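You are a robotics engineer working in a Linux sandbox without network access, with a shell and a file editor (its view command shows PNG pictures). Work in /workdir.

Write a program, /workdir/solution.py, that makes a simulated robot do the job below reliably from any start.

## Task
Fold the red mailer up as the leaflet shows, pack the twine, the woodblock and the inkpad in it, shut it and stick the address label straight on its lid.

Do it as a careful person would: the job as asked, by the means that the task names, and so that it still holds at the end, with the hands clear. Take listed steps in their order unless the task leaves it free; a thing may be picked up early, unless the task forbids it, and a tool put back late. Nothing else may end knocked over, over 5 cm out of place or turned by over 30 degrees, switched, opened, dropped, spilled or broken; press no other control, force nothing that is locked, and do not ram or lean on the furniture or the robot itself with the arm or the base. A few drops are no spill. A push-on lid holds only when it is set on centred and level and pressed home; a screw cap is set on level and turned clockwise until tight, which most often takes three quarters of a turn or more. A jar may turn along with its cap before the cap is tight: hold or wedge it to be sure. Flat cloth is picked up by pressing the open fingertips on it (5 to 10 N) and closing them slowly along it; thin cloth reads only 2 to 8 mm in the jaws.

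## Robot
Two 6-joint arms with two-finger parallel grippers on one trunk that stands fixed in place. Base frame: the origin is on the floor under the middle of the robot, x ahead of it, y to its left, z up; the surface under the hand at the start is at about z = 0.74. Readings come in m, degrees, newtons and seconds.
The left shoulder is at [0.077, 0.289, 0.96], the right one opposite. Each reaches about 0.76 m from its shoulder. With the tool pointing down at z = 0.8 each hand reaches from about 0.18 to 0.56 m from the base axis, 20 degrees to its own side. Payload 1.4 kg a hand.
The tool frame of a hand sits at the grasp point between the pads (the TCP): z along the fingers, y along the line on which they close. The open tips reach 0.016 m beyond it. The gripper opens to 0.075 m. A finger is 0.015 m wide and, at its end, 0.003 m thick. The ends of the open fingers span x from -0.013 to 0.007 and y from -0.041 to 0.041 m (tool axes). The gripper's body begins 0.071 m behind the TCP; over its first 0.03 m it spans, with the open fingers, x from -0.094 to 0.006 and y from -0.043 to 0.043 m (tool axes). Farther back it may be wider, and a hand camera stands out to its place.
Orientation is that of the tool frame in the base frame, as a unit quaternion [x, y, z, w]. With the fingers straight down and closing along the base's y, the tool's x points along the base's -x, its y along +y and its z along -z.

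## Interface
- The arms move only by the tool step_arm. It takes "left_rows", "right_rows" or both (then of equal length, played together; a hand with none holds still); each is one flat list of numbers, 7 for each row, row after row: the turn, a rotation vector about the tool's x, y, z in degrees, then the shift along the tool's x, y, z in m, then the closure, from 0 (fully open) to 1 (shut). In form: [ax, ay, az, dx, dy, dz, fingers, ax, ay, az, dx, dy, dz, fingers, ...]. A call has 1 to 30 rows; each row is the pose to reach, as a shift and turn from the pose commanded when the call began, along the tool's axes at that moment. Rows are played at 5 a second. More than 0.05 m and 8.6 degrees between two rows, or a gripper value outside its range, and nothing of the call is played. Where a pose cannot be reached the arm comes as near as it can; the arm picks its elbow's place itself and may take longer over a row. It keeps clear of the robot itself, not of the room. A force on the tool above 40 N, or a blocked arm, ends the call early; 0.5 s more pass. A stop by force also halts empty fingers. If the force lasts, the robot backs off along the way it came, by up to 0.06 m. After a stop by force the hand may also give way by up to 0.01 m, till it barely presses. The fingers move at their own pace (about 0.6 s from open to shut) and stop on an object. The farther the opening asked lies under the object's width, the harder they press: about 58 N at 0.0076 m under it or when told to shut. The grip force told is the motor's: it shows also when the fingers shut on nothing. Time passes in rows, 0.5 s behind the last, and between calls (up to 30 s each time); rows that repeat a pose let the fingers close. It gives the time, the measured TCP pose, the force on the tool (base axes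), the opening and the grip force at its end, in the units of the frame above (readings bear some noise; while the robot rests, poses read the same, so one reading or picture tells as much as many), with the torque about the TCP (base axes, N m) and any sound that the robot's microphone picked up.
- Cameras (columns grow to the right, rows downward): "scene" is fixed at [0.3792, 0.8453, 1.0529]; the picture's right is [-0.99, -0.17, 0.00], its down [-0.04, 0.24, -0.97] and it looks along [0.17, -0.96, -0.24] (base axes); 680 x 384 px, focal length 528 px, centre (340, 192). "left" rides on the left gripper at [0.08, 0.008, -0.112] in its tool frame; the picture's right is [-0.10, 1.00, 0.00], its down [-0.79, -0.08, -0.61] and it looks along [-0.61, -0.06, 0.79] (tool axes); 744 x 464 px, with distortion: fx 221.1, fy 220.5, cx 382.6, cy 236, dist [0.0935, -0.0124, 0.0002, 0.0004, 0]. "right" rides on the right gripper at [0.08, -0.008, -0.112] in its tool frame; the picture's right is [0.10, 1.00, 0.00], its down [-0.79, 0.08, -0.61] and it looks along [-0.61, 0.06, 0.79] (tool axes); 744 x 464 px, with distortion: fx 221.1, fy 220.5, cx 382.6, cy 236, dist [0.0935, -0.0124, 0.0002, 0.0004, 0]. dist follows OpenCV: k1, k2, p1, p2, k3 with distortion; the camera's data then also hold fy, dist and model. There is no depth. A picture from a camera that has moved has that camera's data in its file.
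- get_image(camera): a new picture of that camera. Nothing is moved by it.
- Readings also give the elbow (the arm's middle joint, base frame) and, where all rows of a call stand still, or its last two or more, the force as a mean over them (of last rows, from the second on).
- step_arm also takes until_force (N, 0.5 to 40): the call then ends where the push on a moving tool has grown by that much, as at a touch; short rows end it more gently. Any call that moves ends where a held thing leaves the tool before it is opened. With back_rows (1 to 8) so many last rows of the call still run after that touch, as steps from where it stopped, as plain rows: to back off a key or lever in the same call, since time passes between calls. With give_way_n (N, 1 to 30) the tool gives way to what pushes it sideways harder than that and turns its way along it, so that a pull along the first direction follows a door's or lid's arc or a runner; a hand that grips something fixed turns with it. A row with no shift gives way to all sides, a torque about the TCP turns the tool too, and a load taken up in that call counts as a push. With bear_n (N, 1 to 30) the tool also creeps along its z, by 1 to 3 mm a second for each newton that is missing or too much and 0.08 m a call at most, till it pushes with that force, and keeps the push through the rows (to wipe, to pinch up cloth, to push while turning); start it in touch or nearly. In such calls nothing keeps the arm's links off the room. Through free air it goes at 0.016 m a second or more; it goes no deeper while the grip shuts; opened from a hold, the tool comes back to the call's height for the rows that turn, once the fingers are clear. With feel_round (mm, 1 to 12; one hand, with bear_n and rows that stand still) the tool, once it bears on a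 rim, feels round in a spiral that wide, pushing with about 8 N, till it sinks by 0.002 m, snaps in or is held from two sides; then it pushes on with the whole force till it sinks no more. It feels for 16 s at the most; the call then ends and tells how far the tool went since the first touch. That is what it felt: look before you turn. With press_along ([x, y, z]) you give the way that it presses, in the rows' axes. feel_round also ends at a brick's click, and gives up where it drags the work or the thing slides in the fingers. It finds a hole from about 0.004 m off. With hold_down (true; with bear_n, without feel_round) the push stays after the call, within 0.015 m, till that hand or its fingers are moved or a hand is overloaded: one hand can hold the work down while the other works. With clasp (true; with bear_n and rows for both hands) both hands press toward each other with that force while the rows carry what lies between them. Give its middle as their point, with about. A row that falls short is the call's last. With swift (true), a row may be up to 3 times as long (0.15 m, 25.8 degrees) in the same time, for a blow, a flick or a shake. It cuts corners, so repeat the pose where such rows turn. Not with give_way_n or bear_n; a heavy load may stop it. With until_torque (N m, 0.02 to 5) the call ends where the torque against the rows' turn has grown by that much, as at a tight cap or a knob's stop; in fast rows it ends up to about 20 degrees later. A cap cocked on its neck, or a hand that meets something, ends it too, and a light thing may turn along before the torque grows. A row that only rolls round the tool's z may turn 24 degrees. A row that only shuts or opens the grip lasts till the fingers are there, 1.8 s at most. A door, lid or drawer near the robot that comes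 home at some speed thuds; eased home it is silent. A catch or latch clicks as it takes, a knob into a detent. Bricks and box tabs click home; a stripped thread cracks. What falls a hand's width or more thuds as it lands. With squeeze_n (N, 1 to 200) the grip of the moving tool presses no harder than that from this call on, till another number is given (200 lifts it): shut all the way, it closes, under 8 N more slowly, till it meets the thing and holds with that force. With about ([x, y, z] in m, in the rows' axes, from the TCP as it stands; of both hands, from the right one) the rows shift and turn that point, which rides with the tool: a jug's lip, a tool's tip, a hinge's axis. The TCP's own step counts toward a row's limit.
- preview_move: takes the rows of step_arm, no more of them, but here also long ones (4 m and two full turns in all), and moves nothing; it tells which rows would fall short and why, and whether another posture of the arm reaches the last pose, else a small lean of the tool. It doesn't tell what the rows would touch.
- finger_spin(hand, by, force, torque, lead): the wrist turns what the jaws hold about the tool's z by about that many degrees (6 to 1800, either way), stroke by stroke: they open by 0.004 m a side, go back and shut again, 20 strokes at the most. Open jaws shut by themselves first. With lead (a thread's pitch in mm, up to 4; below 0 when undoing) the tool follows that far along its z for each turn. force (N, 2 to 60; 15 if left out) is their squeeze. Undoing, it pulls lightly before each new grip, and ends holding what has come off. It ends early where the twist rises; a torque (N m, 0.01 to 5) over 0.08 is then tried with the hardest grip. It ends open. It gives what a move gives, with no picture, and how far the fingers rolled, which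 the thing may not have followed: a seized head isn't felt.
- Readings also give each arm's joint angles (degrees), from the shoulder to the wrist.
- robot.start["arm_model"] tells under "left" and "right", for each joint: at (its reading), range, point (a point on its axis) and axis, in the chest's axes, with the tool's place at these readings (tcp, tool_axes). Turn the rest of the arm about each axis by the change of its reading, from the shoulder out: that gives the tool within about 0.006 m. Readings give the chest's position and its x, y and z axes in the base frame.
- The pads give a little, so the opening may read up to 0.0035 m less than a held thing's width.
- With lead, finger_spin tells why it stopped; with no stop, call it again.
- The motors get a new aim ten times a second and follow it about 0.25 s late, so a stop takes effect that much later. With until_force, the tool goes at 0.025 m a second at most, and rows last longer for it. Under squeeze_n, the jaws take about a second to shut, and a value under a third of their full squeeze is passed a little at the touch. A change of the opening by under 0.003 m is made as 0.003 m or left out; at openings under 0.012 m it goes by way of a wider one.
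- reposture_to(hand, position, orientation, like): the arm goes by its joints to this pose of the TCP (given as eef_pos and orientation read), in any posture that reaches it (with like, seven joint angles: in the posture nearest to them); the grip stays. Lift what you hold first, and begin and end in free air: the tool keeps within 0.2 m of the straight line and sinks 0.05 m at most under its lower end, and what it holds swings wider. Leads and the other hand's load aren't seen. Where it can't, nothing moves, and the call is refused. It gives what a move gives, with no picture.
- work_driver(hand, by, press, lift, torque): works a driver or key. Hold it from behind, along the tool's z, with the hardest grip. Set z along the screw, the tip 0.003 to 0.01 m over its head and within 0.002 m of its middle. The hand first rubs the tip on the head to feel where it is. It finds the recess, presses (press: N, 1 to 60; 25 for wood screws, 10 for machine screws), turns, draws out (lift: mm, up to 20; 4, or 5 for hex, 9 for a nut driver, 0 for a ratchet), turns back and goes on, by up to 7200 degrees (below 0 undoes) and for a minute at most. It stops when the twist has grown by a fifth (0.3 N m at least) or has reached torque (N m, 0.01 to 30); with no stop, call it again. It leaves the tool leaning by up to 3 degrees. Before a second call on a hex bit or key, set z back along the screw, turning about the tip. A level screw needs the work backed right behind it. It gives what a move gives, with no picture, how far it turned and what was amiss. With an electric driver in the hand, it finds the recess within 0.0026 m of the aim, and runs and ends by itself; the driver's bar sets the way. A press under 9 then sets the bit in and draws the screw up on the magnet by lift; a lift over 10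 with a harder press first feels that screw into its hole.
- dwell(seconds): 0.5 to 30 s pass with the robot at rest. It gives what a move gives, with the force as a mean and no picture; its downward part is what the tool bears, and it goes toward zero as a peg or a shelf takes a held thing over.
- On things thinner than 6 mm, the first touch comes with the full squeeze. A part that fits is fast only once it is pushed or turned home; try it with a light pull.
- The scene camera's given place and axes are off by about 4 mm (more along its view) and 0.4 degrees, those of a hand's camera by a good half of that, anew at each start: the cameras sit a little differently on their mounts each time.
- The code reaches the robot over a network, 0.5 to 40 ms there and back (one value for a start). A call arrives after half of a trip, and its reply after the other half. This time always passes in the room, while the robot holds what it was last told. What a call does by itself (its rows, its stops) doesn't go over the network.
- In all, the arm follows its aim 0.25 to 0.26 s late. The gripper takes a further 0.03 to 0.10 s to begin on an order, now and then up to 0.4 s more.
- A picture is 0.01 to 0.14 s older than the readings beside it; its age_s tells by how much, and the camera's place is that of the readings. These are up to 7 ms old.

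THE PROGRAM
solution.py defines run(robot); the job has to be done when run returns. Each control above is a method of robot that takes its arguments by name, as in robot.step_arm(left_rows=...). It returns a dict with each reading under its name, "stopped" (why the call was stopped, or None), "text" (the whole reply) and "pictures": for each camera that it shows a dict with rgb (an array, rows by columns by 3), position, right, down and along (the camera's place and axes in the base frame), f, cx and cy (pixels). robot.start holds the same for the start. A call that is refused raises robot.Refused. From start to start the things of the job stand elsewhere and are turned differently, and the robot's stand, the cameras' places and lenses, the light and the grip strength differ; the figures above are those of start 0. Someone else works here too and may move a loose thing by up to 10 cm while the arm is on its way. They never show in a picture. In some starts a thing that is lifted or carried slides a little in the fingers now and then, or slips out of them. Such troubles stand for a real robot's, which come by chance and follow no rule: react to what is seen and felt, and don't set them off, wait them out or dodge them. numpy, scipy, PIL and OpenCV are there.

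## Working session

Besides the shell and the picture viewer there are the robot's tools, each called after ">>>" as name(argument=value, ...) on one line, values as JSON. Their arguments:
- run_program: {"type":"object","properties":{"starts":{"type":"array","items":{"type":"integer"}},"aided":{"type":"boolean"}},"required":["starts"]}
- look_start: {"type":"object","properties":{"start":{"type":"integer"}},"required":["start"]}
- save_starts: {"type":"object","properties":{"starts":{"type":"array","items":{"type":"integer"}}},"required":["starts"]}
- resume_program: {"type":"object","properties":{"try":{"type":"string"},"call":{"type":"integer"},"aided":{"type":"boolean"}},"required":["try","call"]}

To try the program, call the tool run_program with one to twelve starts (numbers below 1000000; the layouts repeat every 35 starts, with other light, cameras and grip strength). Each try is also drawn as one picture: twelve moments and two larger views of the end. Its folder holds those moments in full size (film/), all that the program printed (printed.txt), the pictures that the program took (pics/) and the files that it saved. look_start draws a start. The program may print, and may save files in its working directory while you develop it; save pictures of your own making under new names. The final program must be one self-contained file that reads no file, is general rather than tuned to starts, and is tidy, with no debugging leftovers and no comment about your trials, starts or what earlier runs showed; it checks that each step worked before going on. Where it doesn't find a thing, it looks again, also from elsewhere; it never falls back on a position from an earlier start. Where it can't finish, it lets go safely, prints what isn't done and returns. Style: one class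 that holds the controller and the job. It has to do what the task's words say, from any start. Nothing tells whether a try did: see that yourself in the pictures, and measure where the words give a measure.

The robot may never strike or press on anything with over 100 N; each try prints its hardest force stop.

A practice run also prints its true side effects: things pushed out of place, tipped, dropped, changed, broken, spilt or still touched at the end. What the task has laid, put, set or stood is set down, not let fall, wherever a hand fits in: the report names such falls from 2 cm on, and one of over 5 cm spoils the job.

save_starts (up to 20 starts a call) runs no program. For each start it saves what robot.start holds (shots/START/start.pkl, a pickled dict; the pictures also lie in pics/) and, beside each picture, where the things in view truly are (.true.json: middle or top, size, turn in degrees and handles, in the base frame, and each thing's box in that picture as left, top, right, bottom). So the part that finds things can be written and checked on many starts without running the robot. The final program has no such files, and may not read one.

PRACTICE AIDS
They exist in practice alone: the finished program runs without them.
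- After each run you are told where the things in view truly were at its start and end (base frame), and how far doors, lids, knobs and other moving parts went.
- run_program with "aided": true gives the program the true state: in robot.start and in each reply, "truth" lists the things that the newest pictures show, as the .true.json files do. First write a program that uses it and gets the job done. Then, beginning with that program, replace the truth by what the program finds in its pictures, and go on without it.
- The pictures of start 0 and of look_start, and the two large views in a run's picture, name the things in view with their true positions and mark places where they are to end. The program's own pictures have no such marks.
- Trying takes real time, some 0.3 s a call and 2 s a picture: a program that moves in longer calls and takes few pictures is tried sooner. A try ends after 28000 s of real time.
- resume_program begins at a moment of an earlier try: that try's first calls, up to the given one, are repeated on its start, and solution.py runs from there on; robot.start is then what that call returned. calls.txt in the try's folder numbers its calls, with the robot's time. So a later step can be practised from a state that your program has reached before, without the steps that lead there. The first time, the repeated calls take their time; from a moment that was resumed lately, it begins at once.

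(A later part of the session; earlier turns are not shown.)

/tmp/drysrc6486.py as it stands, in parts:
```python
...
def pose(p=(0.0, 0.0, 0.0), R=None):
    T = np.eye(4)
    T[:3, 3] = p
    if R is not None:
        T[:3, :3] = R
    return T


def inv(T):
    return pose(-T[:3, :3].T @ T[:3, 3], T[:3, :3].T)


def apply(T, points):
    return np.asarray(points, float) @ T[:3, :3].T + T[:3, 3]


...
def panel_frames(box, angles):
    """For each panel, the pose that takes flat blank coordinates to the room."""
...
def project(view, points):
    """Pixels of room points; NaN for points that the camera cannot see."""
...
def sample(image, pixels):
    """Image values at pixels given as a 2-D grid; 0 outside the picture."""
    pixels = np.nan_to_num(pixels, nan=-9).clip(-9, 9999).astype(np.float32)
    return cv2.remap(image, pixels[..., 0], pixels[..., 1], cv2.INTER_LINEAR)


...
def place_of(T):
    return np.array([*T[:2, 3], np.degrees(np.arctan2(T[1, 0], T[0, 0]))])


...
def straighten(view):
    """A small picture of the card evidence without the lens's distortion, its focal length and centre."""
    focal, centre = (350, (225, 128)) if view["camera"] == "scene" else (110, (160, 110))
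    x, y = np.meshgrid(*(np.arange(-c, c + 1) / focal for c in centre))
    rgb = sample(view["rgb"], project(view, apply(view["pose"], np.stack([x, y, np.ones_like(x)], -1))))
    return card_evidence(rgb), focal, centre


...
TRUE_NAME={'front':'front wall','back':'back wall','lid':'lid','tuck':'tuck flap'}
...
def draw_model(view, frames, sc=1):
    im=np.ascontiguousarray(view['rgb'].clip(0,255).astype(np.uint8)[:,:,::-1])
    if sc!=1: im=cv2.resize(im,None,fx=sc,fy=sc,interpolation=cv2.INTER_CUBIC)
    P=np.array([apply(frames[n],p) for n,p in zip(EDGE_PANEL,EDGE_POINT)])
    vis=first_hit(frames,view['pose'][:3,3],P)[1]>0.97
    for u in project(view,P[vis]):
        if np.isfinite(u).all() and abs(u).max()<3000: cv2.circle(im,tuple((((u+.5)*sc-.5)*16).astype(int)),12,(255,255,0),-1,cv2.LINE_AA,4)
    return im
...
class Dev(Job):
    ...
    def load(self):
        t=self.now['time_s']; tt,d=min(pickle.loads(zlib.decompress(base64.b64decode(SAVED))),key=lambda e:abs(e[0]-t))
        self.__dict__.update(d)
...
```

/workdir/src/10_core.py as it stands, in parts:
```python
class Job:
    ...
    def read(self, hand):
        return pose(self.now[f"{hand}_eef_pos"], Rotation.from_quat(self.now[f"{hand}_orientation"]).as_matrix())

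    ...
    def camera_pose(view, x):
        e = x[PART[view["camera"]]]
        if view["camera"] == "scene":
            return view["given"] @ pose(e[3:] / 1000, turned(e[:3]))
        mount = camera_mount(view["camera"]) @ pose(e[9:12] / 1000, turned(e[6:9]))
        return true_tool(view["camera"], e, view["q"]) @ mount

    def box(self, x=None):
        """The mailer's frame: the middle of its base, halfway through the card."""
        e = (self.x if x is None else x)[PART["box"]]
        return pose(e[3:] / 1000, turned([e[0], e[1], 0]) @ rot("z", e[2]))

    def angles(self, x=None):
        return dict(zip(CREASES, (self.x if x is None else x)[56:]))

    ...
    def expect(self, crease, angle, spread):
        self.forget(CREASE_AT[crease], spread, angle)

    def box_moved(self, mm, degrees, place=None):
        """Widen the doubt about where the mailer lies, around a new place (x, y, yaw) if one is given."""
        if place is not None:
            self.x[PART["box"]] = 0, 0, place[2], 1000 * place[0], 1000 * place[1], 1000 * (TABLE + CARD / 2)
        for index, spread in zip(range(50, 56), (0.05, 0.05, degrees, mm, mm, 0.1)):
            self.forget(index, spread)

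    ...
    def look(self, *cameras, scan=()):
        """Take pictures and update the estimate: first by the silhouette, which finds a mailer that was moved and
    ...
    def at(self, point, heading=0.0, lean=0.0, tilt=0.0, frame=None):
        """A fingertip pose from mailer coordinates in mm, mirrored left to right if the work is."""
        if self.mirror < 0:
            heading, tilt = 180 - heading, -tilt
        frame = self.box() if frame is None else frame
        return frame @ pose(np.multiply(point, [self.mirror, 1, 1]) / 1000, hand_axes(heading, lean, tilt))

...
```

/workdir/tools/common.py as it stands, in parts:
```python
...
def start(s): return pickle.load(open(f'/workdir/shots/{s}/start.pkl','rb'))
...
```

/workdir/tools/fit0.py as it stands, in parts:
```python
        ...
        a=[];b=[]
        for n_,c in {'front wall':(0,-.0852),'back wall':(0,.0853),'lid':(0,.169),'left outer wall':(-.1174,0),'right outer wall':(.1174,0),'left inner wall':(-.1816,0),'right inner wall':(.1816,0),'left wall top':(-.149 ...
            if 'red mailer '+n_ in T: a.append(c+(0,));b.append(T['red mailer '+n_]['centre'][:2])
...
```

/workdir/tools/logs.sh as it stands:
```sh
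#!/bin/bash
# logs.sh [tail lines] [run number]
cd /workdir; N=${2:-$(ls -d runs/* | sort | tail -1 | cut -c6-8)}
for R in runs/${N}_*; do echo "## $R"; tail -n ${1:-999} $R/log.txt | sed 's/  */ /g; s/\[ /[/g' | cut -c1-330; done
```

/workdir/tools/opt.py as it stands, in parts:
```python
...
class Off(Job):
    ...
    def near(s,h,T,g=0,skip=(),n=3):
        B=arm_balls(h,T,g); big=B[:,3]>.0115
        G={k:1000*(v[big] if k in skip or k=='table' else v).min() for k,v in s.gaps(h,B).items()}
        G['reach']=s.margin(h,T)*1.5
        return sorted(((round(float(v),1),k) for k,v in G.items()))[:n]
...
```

```bash
cd /workdir && tools/logs.sh
```

```text
## runs/051_start25
[0] ===== 0 find the things real 0
[58] gauged: |box [436 1 -109 0] 
[58] seen twine 0.54 [380 259] err [0 6] 0 z749 tilt0
[61] seen twine 0.68 [381 253] err [1 0] 0 z749 tilt0
[61] seen woodblock 1.06 [511 269] err [-0 -4] 2 z749 tilt0
[61] seen inkpad 0.61 [489 344] err [1 3] -6 z749 tilt0
[61] seen label 1.36 [412 -368] err [-0 -2] 0 z815 tilt0
[68] ===== 1 lay the blank ready real 63
[68] site [430 0 6] 0.023
[68] site [440 -15 -80] 0.025
[68] site [440 75 -75] 0.017
[68] site [430 -40 -85] 0.025
[68] site [440 -45 -100] 0.018
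[72] seen twine 0.69 [381 253] err [1 0] 0 z749 tilt0
[72] aside twine [335 325] room 0.052 ease 0.060 20 0 90
[75] seen twine 0.64 [383 255] err [3 2] 0 z749 tilt0
[79] gripped: |l [-224 -134 7] F[-0 1 -0] g45.3/58
[87] down: |l [-274 -200 6] F[-0 -0 7] g45.3/57
[92] seen woodblock 0.75 [511 274] err [-0 1] -1 z749 tilt0
[92] aside woodblock [550 280] room 0.052 ease 0.010 0 0 -90
[95] seen woodblock 0.67 [512 276] err [1 3] 0 z749 tilt0
[99] gripped: |l [-285 -18 7] F[1 -3 0] g35.0/58
[106] down: |l [-305 17 7] F[0 -1 3] g34.9/58
[129] slid: |box [418 -15 -33 0] |l [-36 -122 0] F[-1 3 2] g0.0/45 |r [100 110 3] F[3 -4 5] g0.0/44
[139] slid: |box [427 -7 1 0] |l [-198 180 0] F[2 1 1] g0.0/45 |r [-29 -110 1] F[-3 -4 4] g0.0/44
[145] slid: |box [429 0 5 0] |l [28 185 -1] F[3 -2 3] g0.0/45 |r [-95 -81 0] F[-4 -2 5] g0.0/44
[147] ===== 2 loosen the front wall real 143
[151] look#40 hold_down<loosen_front err [3 -3 0] 
[155] look#42 loosen_front<chain<exp err [2 -3 0] 
[167] held: front 24 |r [27 -77 10] F[0 -10 17] g54.0/10
[168] pried: front 8 |r [27 -87 31] F[7 4 -2] g75.0/0
[171] look#44 loosen_front<chain<exp err [5 -2 0] 
[173] under: |r [29 -99 7] F[2 -1 -2] g15.7/0
[175] lifted: front 10 
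[176] look#46 loosen_front<chain<exp err [3 -1 -0] front 11/10
[179] look#48 hold_down<loosen_front err [3 -1 0] 
[182] look#50 loosen_front<chain<exp err [3 -3 0] 
[194] held: front 35 |r [27 -77 10] F[0 -10 15] g53.6/16
[195] pried: front 14 |r [25 -87 32] F[6 4 -0] g74.6/0
[197] look#52 loosen_front<chain<exp err [4 -3 0] 
[200] under: front 12 |r [30 -101 8] F[2 -1 0] g16.2/0
[202] lifted: front 16 
[202] look#54 loosen_front<chain<exp err [3 -2 -0] front 18/16
[204] ===== 3 raise the back wall real 217
[223] held: |l [-35 219 6] F[-1 6 11] g50.0/0
[224] pried: |l [-35 237 32] F[-0 -0 -3] g75.0/0
[228] look#60 raise_back<chain<exper err [15 -5 4] tuck 9/0
[230] under: |l [-1 258 10] F[0 1 -1] g16.1/0
[233] grip: |l [1 241 76] F[-0 -1 1] g0.0/44
[252] held: tuck 26 |l [-36 242 8] F[-2 10 7] g51.3/5
[253] pried: tuck 10 |l [-34 252 34] F[3 -2 -2] g75.0/0
[256] look#66 raise_back<chain<exper err [15 -6 4] tuck 1/10
[258] under: tuck 13 |l [1 262 6] F[4 3 -3] g16.2/0
[261] grip: back 10 lid 9 tuck 20 |box [428 1 6 3] |l [0 241 75] F[-3 -1 -1] g2.1/59
[267] up: back 93 lid 4 tuck -19 
[271] look#68 raise_back<chain<exper err [3 -10 2] back 39/45
[282] held: back 144 lid -4 tuck -1 Lbe -22 Rbe -22 |box [427 2 7 0] |l [-3 25 26] F[-0 9 9] g0.0/41
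[284] look#70 raise_back<chain<exper err [1 -0 -1] back 81/81 Lbe -0/-8
[286] ===== 4 raise the front wall real 321
[297] look#72 hold_down<raise_front< err [1 -2 -1] Lbe -0/-8
[301] look#74 raise_front<chain<expe err [2 -2 -1] Lbe -0/-8
[303] under: front 11 back 80 lid -0 Lbe -8 |r [-22 -114 5] F[3 -17 10] g15.4/0
[305] lifted: front 27 back 79 |box [426 10 9 0] 
[315] held: front 145 Lfe -24 Rfe -24 |r [-25 -16 20] F[-0 -8 12] g0.0/46
[317] look#76 raise_front<chain<expe err [-1 -2 -0] front 82/83 Lfe -0/-8 Lbe -0/-8 Rfe -0/-8
[319] ===== 5 fold the ears in real 354
[325] look#78 grip_card<grip_front<f err [-2 -1 0] Lfe -0/-8 Lbe -0/-8 Rfe -0/-8
[328] grip: front 92 Lfe -8 Rfe -8 |box [426 5 9 0] |l [-50 -61 26] F[-1 1 0] g2.1/59
[336] look#80 fold_ears<chain<experi err [1 -2 -0] Lfe -0/-8 Lbe -0/-8 Rfe -0/-8
 !![343] the left forearm leant on something, up to 8 N fold_ear<fold_ears<cha
[343] ear: Rbe 35 Rwing 54 |box [438 14 -70 0] |r [83 84 38] F[16 -3 16] g0.0/45
[349] free: Rbe 32 Rwing 28 |box [433 6 -75 0] 
[355] ear: Rfe 134 |r [49 -33 29] F[1 5 -1] g0.0/46
[361] free: Rfe 76 
[362] look#82 fold_ears<chain<experi err [1 -4 0] Lfe -0/-8 Lbe -0/-8 Rfe 88/76 Rwing 0/28
[369] ear: back 72 Rbe 171 |box [433 3 -76 0] |r [44 48 11] F[3 -3 1] g0.0/45
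[375] free: Rfe 69 Rbe 98 
[378] look#84 fold_ears<chain<experi err [2 -1 -0] Lfe -0/-8 Lbe -0/-8 Rfe 88/69 Rwing 0/28
[386] look#86 grip_card<grip_front<f err [1 0 -1] Lfe -0/-8 Rfe 88/69 Rbe 88/98 Rwing 0/28
[389] grip: |r [49 -56 26] F[-0 -0 0] g2.1/60
[393] look#88 fold_ears<chain<experi err [1 -2 -0] Lfe -0/-8 Rfe 87/69 Rbe 90/98
[400] ear: front 90 Lbe 169 |l [-44 47 11] F[-3 -3 2] g0.0/44
[406] free: Lbe 97 
[413] ear: Lfe 164 |box [437 1 -78 0] |l [-50 -34 31] F[-3 1 1] g0.0/43
[418] free: Lfe 93 
[420] look#90 fold_ears<chain<experi err [1 -0 -1] Lfe 88/93 Rfe 86/69
[421] ===== 6 roll the side walls real 487
[425] look#92 grip_card<grip_lid<rol err [1 -1 -1] Rfe 85/69
[428] grip: lid 5 |l [-58 90 120] F[1 -0 1] g2.1/58
[434] look#94 roll_sides<chain<exper err [3 -3 -1] Rfe 86/69 Rwing 0/28
[438] look#96 roll_sides<chain<exper err [2 -1 -0] Rfe 86/69
[442] tipped: back 81 lid 2 |box [432 73 -75 8] 
[444] under: back 83 Router 12 Rtop 8 Rinner 7 |box [432 72 -75 3] |r [193 -25 29] F[1 -1 -1] g0.0/45
[448] r180: front 74 lid 6 Rfe 115 Rbe 129 Router 96 Rtop 61 Rinner 19 |box [433 77 -75 0] |r [70 4 58] F[2 1 5] g54.7/0
[454] r246: lid 9 Rfe 106 Rbe 139 Router 95 Rtop 44 Rinner 61 |box [434 74 -75 0] |r [65 7 41] F[6 -13 35] g40.1/59
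 !![455] stopped in row 4 (right hand): the force on the tool passed its limit at 43 N ; seat<roll_sides<chain<
[455] squeezed: Rfe 100 Rbe 111 Router 92 Rtop 48 Rinner 69 |r [68 11 46] F[3 -6 7] g38.0/6
 !![456] stopped in row 5 (right hand): the force on the tool passed its limit at 43 N ; seat<roll_sides<chain<
[456] stroked: Rfe 93 Rbe 97 Rtop 30 Rinner 110 |box [437 76 -73 0] |r [79 18 52] F[3 -5 11] g14.2/39
 !![460] stopped in row 2 (right hand): the force on the tool passed its limit at 43 N ; hold_side<roll_sides<c
[472] look#98 roll_sides<chain<exper err [9 -12 -6] Rwing 0/78
[476] tipped: front 80 lid 1 Rfe 90 Rbe 90 Router 90 Rtop 45 Rinner 124 Rwing 73 |box [455 7 -83 18] 
[479] under: Louter 4 Ltop 2 Linner 2 Rtop 52 Rwing 75 |box [453 8 -83 12] |l [-190 -25 29] F[-0 0 -1] g0.0/45
[483] r180: Lbe 150 Louter 95 Ltop 24 Rtop 55 Rinner 121 Rwing 73 |box [461 -22 -85 0] |l [-87 12 58] F[-12 -7 14] g55.5/0
 !![487] stopped in row 1 (left hand): the force on the tool passed its limit at 53 N ; roll_side<roll_sides<c
[487] r246: Lbe 124 Louter 93 Ltop 83 Linner -1 |box [466 -23 -85 0] |l [-76 22 60] F[-3 -7 14] g29.0/0
 !![488] stopped in row 6 (left hand): the force on the tool passed its limit at 56 N ; seat<roll_sides<chain<
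[488] squeezed: Lfe 105 Lbe 112 Ltop 79 |box [469 -25 -86 0] |l [-67 27 59] F[-3 -8 13] g10.8/0
 !![490] stopped in row 5 (left hand): the force on the tool passed its limit at 40 N ; seat<roll_sides<chain<
[490] stroked: Lfe 101 Lbe 104 Ltop 70 |box [473 -28 -87 0] |l [-63 37 61] F[-1 -2 6] g7.3/0
[498] squeezed: Ltop 80 Rtop 58 |r [109 19 34] F[11 -6 16] g10.2/29
[499] stroked: |r [110 17 27] F[11 -10 33] g10.2/29
[504] squeezed: Lfe 103 |box [472 -24 -90 1] |l [-68 40 48] F[-2 -3 26] g7.8/0
 !![505] stopped in row 3 (left hand): the force on the tool passed its limit at 48 N ; seat<roll_sides<chain<
[505] stroked: Lbe 101 Ltop 72 |box [480 -23 -91 1] |l [-65 55 61] F[-2 -1 9] g7.8/0
[512] squeezed: Lfe 98 Lbe 99 Louter 89 Ltop 85 |r [103 16 31] F[11 -3 15] g9.5/33
[513] stroked: |r [105 15 24] F[12 -9 32] g9.5/32
[518] squeezed: Lfe 102 Lbe 105 Louter 92 Ltop 81 Linner 5 Rinner 122 |box [479 -20 -91 0] |l [-65 46 50] F[-2 -0 22] g8.3/0
 !![520] stopped in row 3 (left hand): the force on the tool passed its limit at 40 N ; seat<roll_sides<chain<
[520] stroked: Lbe 101 Ltop 77 |box [485 -18 -93 0] |l [-61 62 61] F[-2 -1 7] g8.3/0
[526] squeezed: Lbe 103 Ltop 81 Linner 3 |r [99 17 31] F[8 -0 13] g9.1/30
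[527] stroked: Rinner 121 |r [100 15 24] F[9 -5 30] g9.1/30
[533] squeezed: Lfe 94 Lbe 101 Louter 88 Ltop 86 Linner 5 Rinner 122 |l [-68 45 49] F[-1 3 22] g7.8/2
 !![534] stopped in row 3 (left hand): the force on the tool passed its limit at 40 N ; seat<roll_sides<chain<
[534] stroked: Lfe 98 Lbe 99 Louter 91 Ltop 79 |box [489 -16 -94 0] |l [-61 62 62] F[-1 -1 7] g7.6/0
[539] seated {'right': False, 'left': False}
[550] look#100 roll_sides<chain<exper err [14 41 -1] Rwing 0/61
[552] ===== 7 pack the twine real 654
[558] seen twine 0.69 [333 322] err [1 1] 0 z749 tilt0
[558] pack twine ease 0.062 80
[563] seen twine 0.84 [334 318] err [2 -3] 0 z749 tilt0
[567] gripped: front 82 back 82 Lfe 93 Rwing 59 |box [222 -313 -36 42] |l [-304 -159 6] F[-1 -1 0] g40.0/0
[573] look#105 packed<pack<chain<expe err [490 301 -67] Rwing 0/59
[573] seen twine 0.11 [760 -1] err [420 -318] 0 z764 tilt90
[577] seen twine 0.23 [324 327] err [-16 10] 0 z764 tilt90
[579] seen twine 0.43 [549 277] err [209 -40] 0 z764 tilt90
[581] seen twine 0.18 [218 109] err [-122 -208] 0 z764 tilt90
[583] seen twine 0.43 [784 149] err [443 -168] 0 z764 tilt90
[586] seen twine 0.16 [423 -93] err [83 -410] 0 z764 tilt90
[586] EXC Trouble('the twine is not to be seen') ['<lambda>: *[(f"pack the {name}", lambda name=name: self.pack(name)) fo', 'pack: self.locate(name)', 'locate: raise Trouble(f"the {name} is not to be seen")']
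[586] END real 704: front 82 back 82 Lfe 93 Lbe 88 Louter 50 Linner 8 Rfe 90 Rbe 90 Router 90 Rtop 58 Rinner 122 Rwing 59 
 rel twi [-275 580 24] 97 t90 woo [-85 673 9] -54 t0 ink [-169 685 9] -60 t0 add [184 70 75] -38 t0
```

```bash
cd /workdir && cat > tools/lk.py <<'EOF'
"""from tools.lk import * ; R=Run('051_start25'); R.show([44,60])"""
import glob,sys,pickle,numpy as np,os
src=''.join(open(f).read() for f in sorted(glob.glob('/workdir/src/*.py')) if os.path.basename(f)[0]!='9')
exec(src,globals()); sys.stdout=_out
class _R: start=pickle.load(open('/workdir/shots/25/start.pkl','rb'))
class Run:
    def __init__(s,name):
        s.dir=glob.glob('/workdir/runs/%s'%name)[0]; V,L=pickle.load(open(s.dir+'/looks.pkl','rb'))[:2]
        s.V={v['n']:v for v in V}; s.L={l['n'][0]:l for l in L}; s.j=Job(_R())
    def view(s,n,x=None):
        v=dict(s.V[n]); v['rgb']=cv2.imdecode(v['jpg'],1)[:,:,::-1].astype(np.float32)
        if x is not None: v['pose']=s.j.camera_pose(v,x)
        v['straight']=straighten(v); return v
    def pics(s,n,x=None,sc=1):
        l=s.L[n]; x=l['x'] if x is None else x
        return [draw_model(s.view(k,x),panel_frames(s.j.box(x),s.j.angles(x)),sc) for k in l['n'][:2]]
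    def show(s,ns,out='/tmp/o.jpg'):
        cv2.imwrite(out,np.vstack([np.hstack(s.pics(n)) for n in ns]))
    def redo(s,n):
        l=s.L[n]; j=s.j; j.x,j.cov=l['x0'].copy(),l['cov0'].copy(); V={s.V[k]['camera']:s.view(k,j.x) for k in l['n']}
        j.view=lambda c:V[c]; j.look(*V,scan=l['scan']); return j
    def err(s,n,x):
        m=s.L[n]['T']['red mailer']; return (place_of(s.j.box(x))-[*m['centre'][:2],m['yaw']])*[1000,1000,1]
    def true(s,n): T=s.L[n]['T']; return {k:T['red mailer '+t]['now'] for k,t in TRUE_NAME.items() if 'red mailer '+t in T}
EOF
python3 - <<'EOF'
from tools.lk import *
R=Run('051*'); R.show([52,66,84])
EOF
```

```text
(no output)
```

View /tmp/o.jpg

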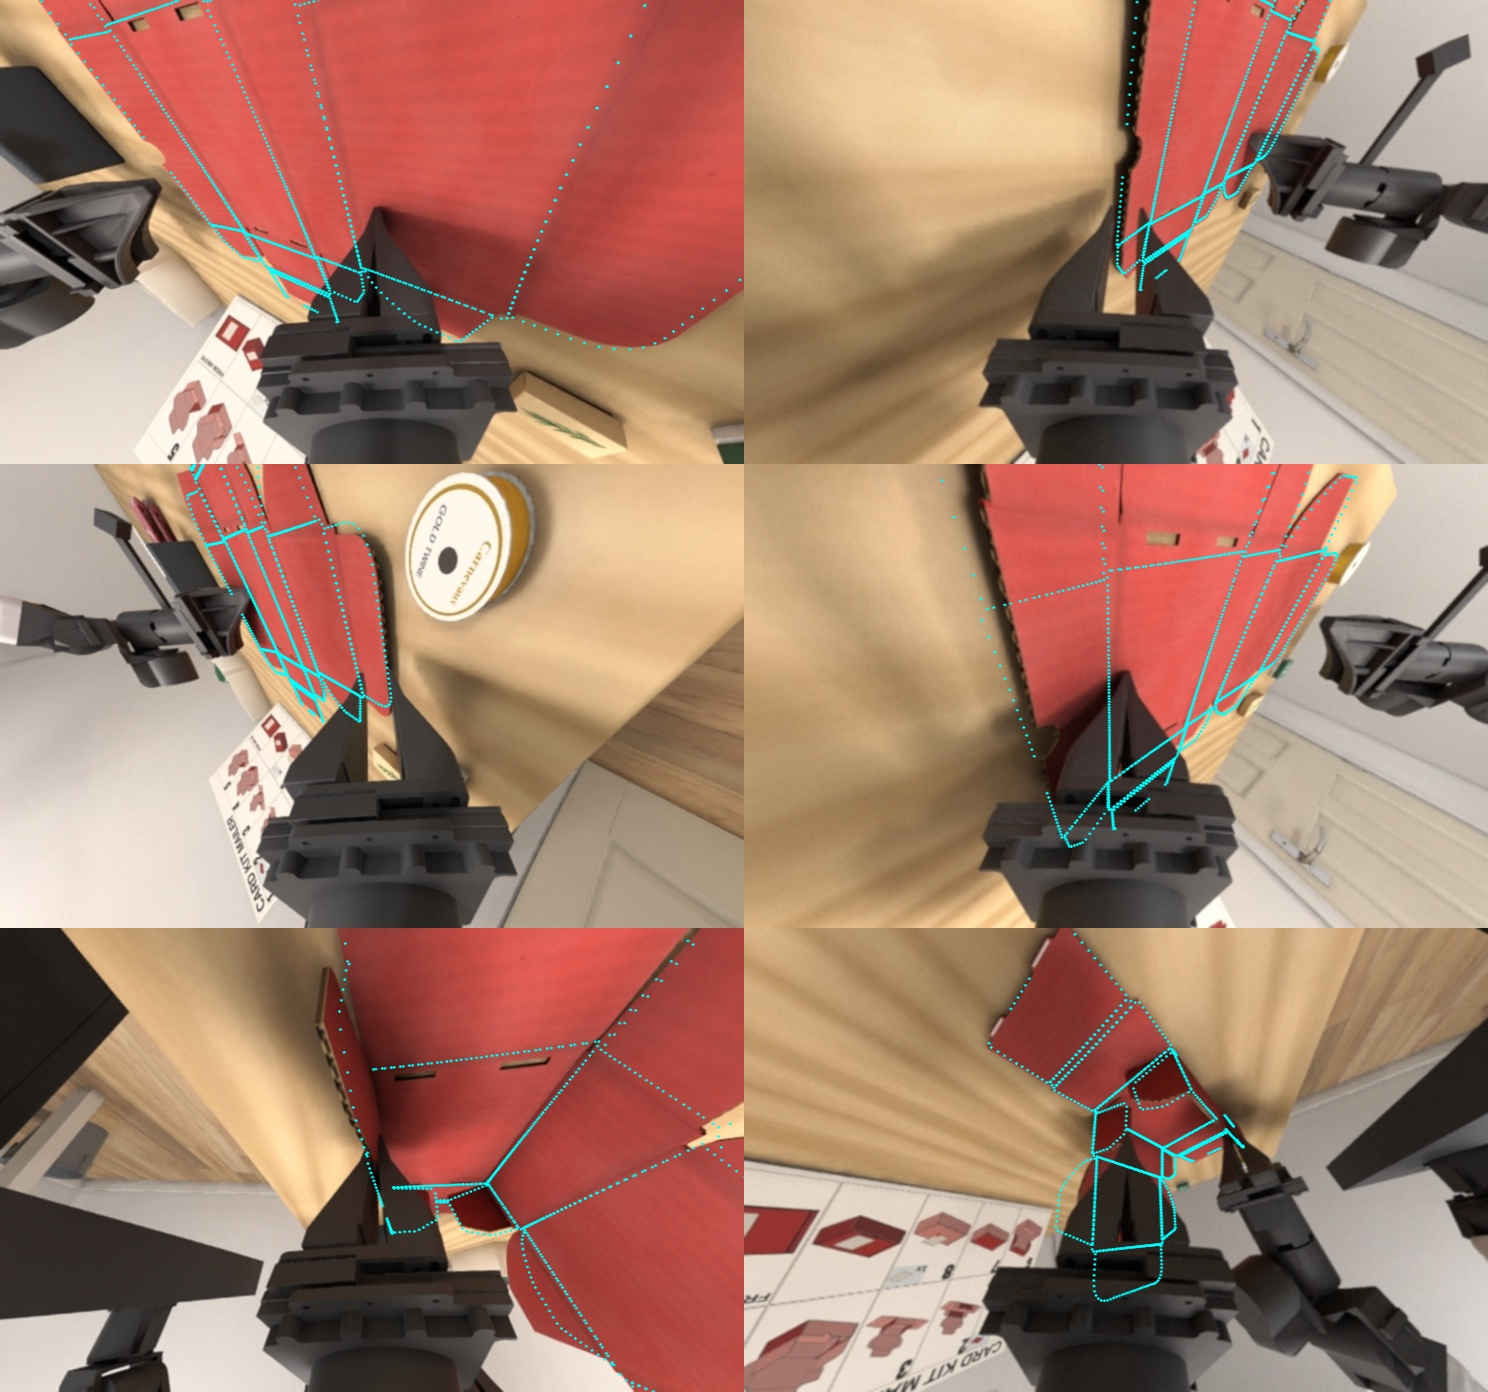

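```bash
cd /workdir && python3 - <<'EOF'
from tools.lk import *
R=Run('051*')
def crop(n,x,y,w=124,h=100): return cv2.resize(R.view(n)['rgb'][y:y+h,x:x+w,::-1].astype(np.uint8),None,fx=3,fy=3,interpolation=cv2.INTER_CUBIC)
a=np.hstack([crop(53,330,60),crop(66,300,40),crop(67,200,40),crop(85,220,0)])
b=np.hstack([cv2.resize(R.view(n)['rgb'][:,:,::-1].astype(np.uint8),None,fx=1,fy=1) for n in (11,20)])
cv2.imwrite('/tmp/o.jpg',np.vstack([a,b]))
EOF
```

```text
(no output)
```

View /tmp/o.jpg

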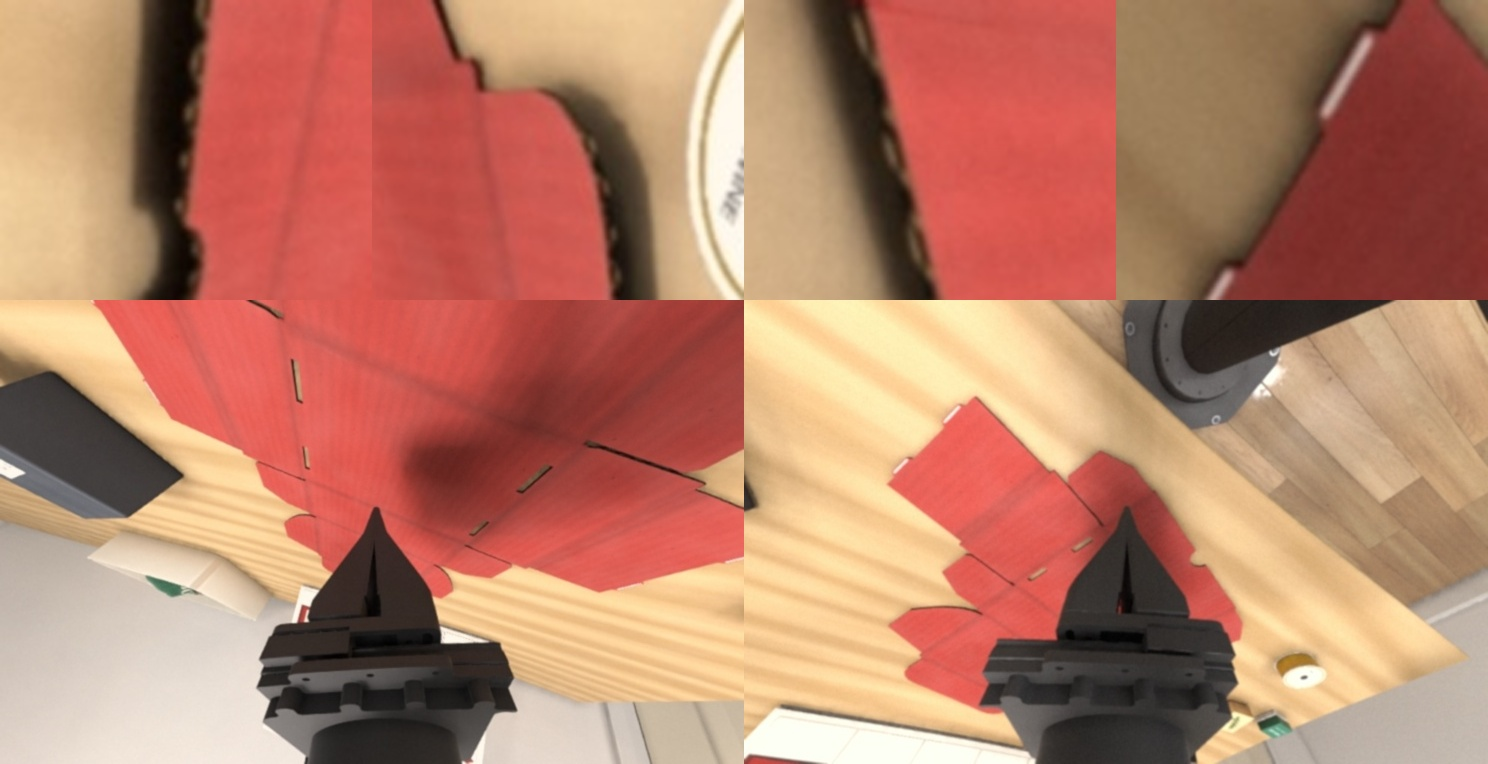

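```bash
cd /workdir && cat > /tmp/dbg.py <<'EOF'
from tools.opt import *
j.box_moved(1,1,(0.44,-.015,-80)); j.put(LEFT,j.at([-50,-56.5,23],0,27),.002)
S=[(-14, 46, 44, 20, 100, 45, 39), (20, 46, 44, 20, 98, 45, 39), (55, 47, 42, 20, 95, 46, 33),(90, 46, 36, 18, 95, 45, 25), (120, 44, 16, 10, 95, 43, 18), (145, 44, 13, 8, 95, 42, 12),(170, 42, 13, 8, 95, 42, 9)]
name='right back ear'
for back in (72,80,88):
  print(back)
  for angle,radius,height,depth,*o in S:
    frame = inv(j.box()) @ panel_frames(j.box(), {'back': back if angle < 0 else 88, name: angle})[name]
    tip = j.at(1000 * apply(frame, np.array([85 + radius, 56.5 + height, -11]) / 1000), *o) @ pose([0, 0, depth / 1000])
    j.expect('back',back,1); j.expect('front',90,1); j.expect(name,angle,1)
    print('  ',angle,1000*(inv(j.box())@tip)[:3,3],j.near(RIGHT,tip,n=4))
EOF
python3 - < /tmp/dbg.py; python3 - <<'EOF'
from tools.lk import *
R=Run('051*')
for n in (76,78,80,82,84,88,90,92,94,96):
    a=R.j.angles(R.L[n]['x']); t=R.true(n); print(n,*['%s %.0f/%s'%(k,a[k],t.get(k)) for k in ('front','back','lid')])
EOF
```

```text
72
   -14 [115.7 103.3  24.1] [(-0.6, 'right back ear'), (5.9, 'right front ear'), (19.1, 'right wing'), (28.4, 'right inner')]
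   20 [121.2  65.3  33.2] [(-6.2, 'right back ear'), (21.0, 'right front ear'), (26.7, 'right outer'), (30.0, 'back')]
   55 [112.1  39.3  31.5] [(-7.6, 'right back ear'), (25.4, 'right outer'), (34.5, 'back'), (35.4, 'right top')]
   90 [89.3 23.8 26.1] [(-4.4, 'right back ear'), (20.9, 'right outer'), (21.7, 'base'), (24.7, 'right front ear')]
   120 [69.4 19.9 10.6] [(-0.4, 'right back ear'), (6.2, 'base'), (11.2, 'right outer'), (12.9, 'front')]
   145 [53.2 27.8  8.4] [(2.4, 'right back ear'), (4.6, 'base'), (17.7, 'front'), (19.3, 'right front ear')]
   170 [43.8 44.1  7.8] [(4.2, 'base'), (4.8, 'right back ear'), (11.7, 'back'), (20.1, 'front')]
80
   -14 [115.7  98.   28.5] [(0.2, 'right back ear'), (4.8, 'right front ear'), (17.2, 'right wing'), (32.8, 'right inner')]
   20 [121.2  65.3  33.2] [(-3.8, 'right back ear'), (21.0, 'right front ear'), (24.7, 'right wing'), (26.7, 'right outer')]
   55 [112.1  39.3  31.5] [(-5.0, 'right back ear'), (25.4, 'right outer'), (31.3, 'back'), (35.4, 'right top')]
   90 [89.3 23.8 26.1] [(-4.4, 'right back ear'), (20.9, 'right outer'), (21.7, 'base'), (24.7, 'right front ear')]
   120 [69.4 19.9 10.6] [(-0.8, 'right back ear'), (6.2, 'base'), (11.2, 'right outer'), (12.9, 'front')]
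   145 [53.2 27.8  8.4] [(1.7, 'right back ear'), (4.6, 'base'), (17.7, 'front'), (19.3, 'right front ear')]
   170 [43.8 44.1  7.8] [(3.5, 'right back ear'), (4.2, 'base'), (6.9, 'lid'), (8.3, 'right wing')]
88
   -14 [115.7  92.3  32.2] [(0.2, 'right back ear'), (7.8, 'right front ear'), (13.5, 'right wing'), (34.5, 'back')]
   20 [121.2  65.3  33.2] [(1.0, 'right back ear'), (21.0, 'right front ear'), (21.5, 'right wing'), (26.7, 'right outer')]
   55 [112.1  39.3  31.5] [(-0.9, 'right back ear'), (24.7, 'right wing'), (25.4, 'right outer'), (27.9, 'back')]
   90 [89.3 23.8 26.1] [(-4.4, 'right back ear'), (16.1, 'right wing'), (20.9, 'right outer'), (21.7, 'base')]
   120 [69.4 19.9 10.6] [(-1.7, 'right back ear'), (6.2, 'base'), (11.2, 'right outer'), (12.9, 'front')]
   145 [53.2 27.8  8.4] [(0.5, 'right back ear'), (4.6, 'base'), (6.3, 'right wing'), (7.2, 'lid')]
   170 [43.8 44.1  7.8] [(-9.4, 'lid'), (-5.9, 'right wing'), (1.9, 'right back ear'), (4.2, 'base')]
76 front 82/82.8 back 79/78.6 lid 3/-0.1
78 front 82/82.8 back 79/78.6 lid 3/-0.1
80 front 89/90.0 back 75/76.7 lid 3/None
82 front 89/91.9 back 76/79.0 lid 3/None
84 front 89/91.8 back 71/None lid 3/None
88 front 91/90.2 back 70/71.4 lid 2/None
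90 front 91/90.2 back 72/73.1 lid 2/None
92 front 91/90.3 back 72/73.1 lid 2/-0.1
94 front 83/None back 84/81.6 lid -0/2.4
96 front 84/None back 82/81.0 lid -0/1.8
```

```bash
cd /workdir && python3 - <<'EOF'
from tools.lk import *
R=Run('051*'); x=R.L[min(R.L)]['x']; j=R.j
# top view of the flat blank near the slots
B=j.box(x); g=np.stack(np.meshgrid(np.arange(-100,100.1,.25),np.arange(-70,70.1,.25),[1.5]),-1)[:,:,0]/1000
for n in (11,19,20):
    v=R.view(n,x); im=sample(v['rgb'],project(v,apply(B,g))); m=(im[...,0]-1.25*im[...,1]<45).astype(np.uint8)
    k,l,st,c=cv2.connectedComponentsWithStats(m)
    print(n,[(s[0]/4-100,(s[0]+s[2])/4-100,s[1]/4-70,(s[1]+s[3])/4-70) for s in st[1:].tolist() if 600<s[4]<2500])
EOF
```

```text
11 [(-100.0, -83.5, -60.5, -57.0), (-83.0, -77.5, -42.0, -18.25), (80.25, 84.5, -42.0, -19.0), (-83.25, -77.75, 16.75, 39.5), (80.5, 84.5, 18.25, 39.0), (2.5, 14.0, 55.5, 70.25)]
19 [(80.0, 85.5, -42.25, -18.0), (80.0, 85.25, 16.5, 40.25)]
20 [(80.0, 85.5, -41.5, -19.25), (80.75, 85.25, 19.25, 39.0)]
```

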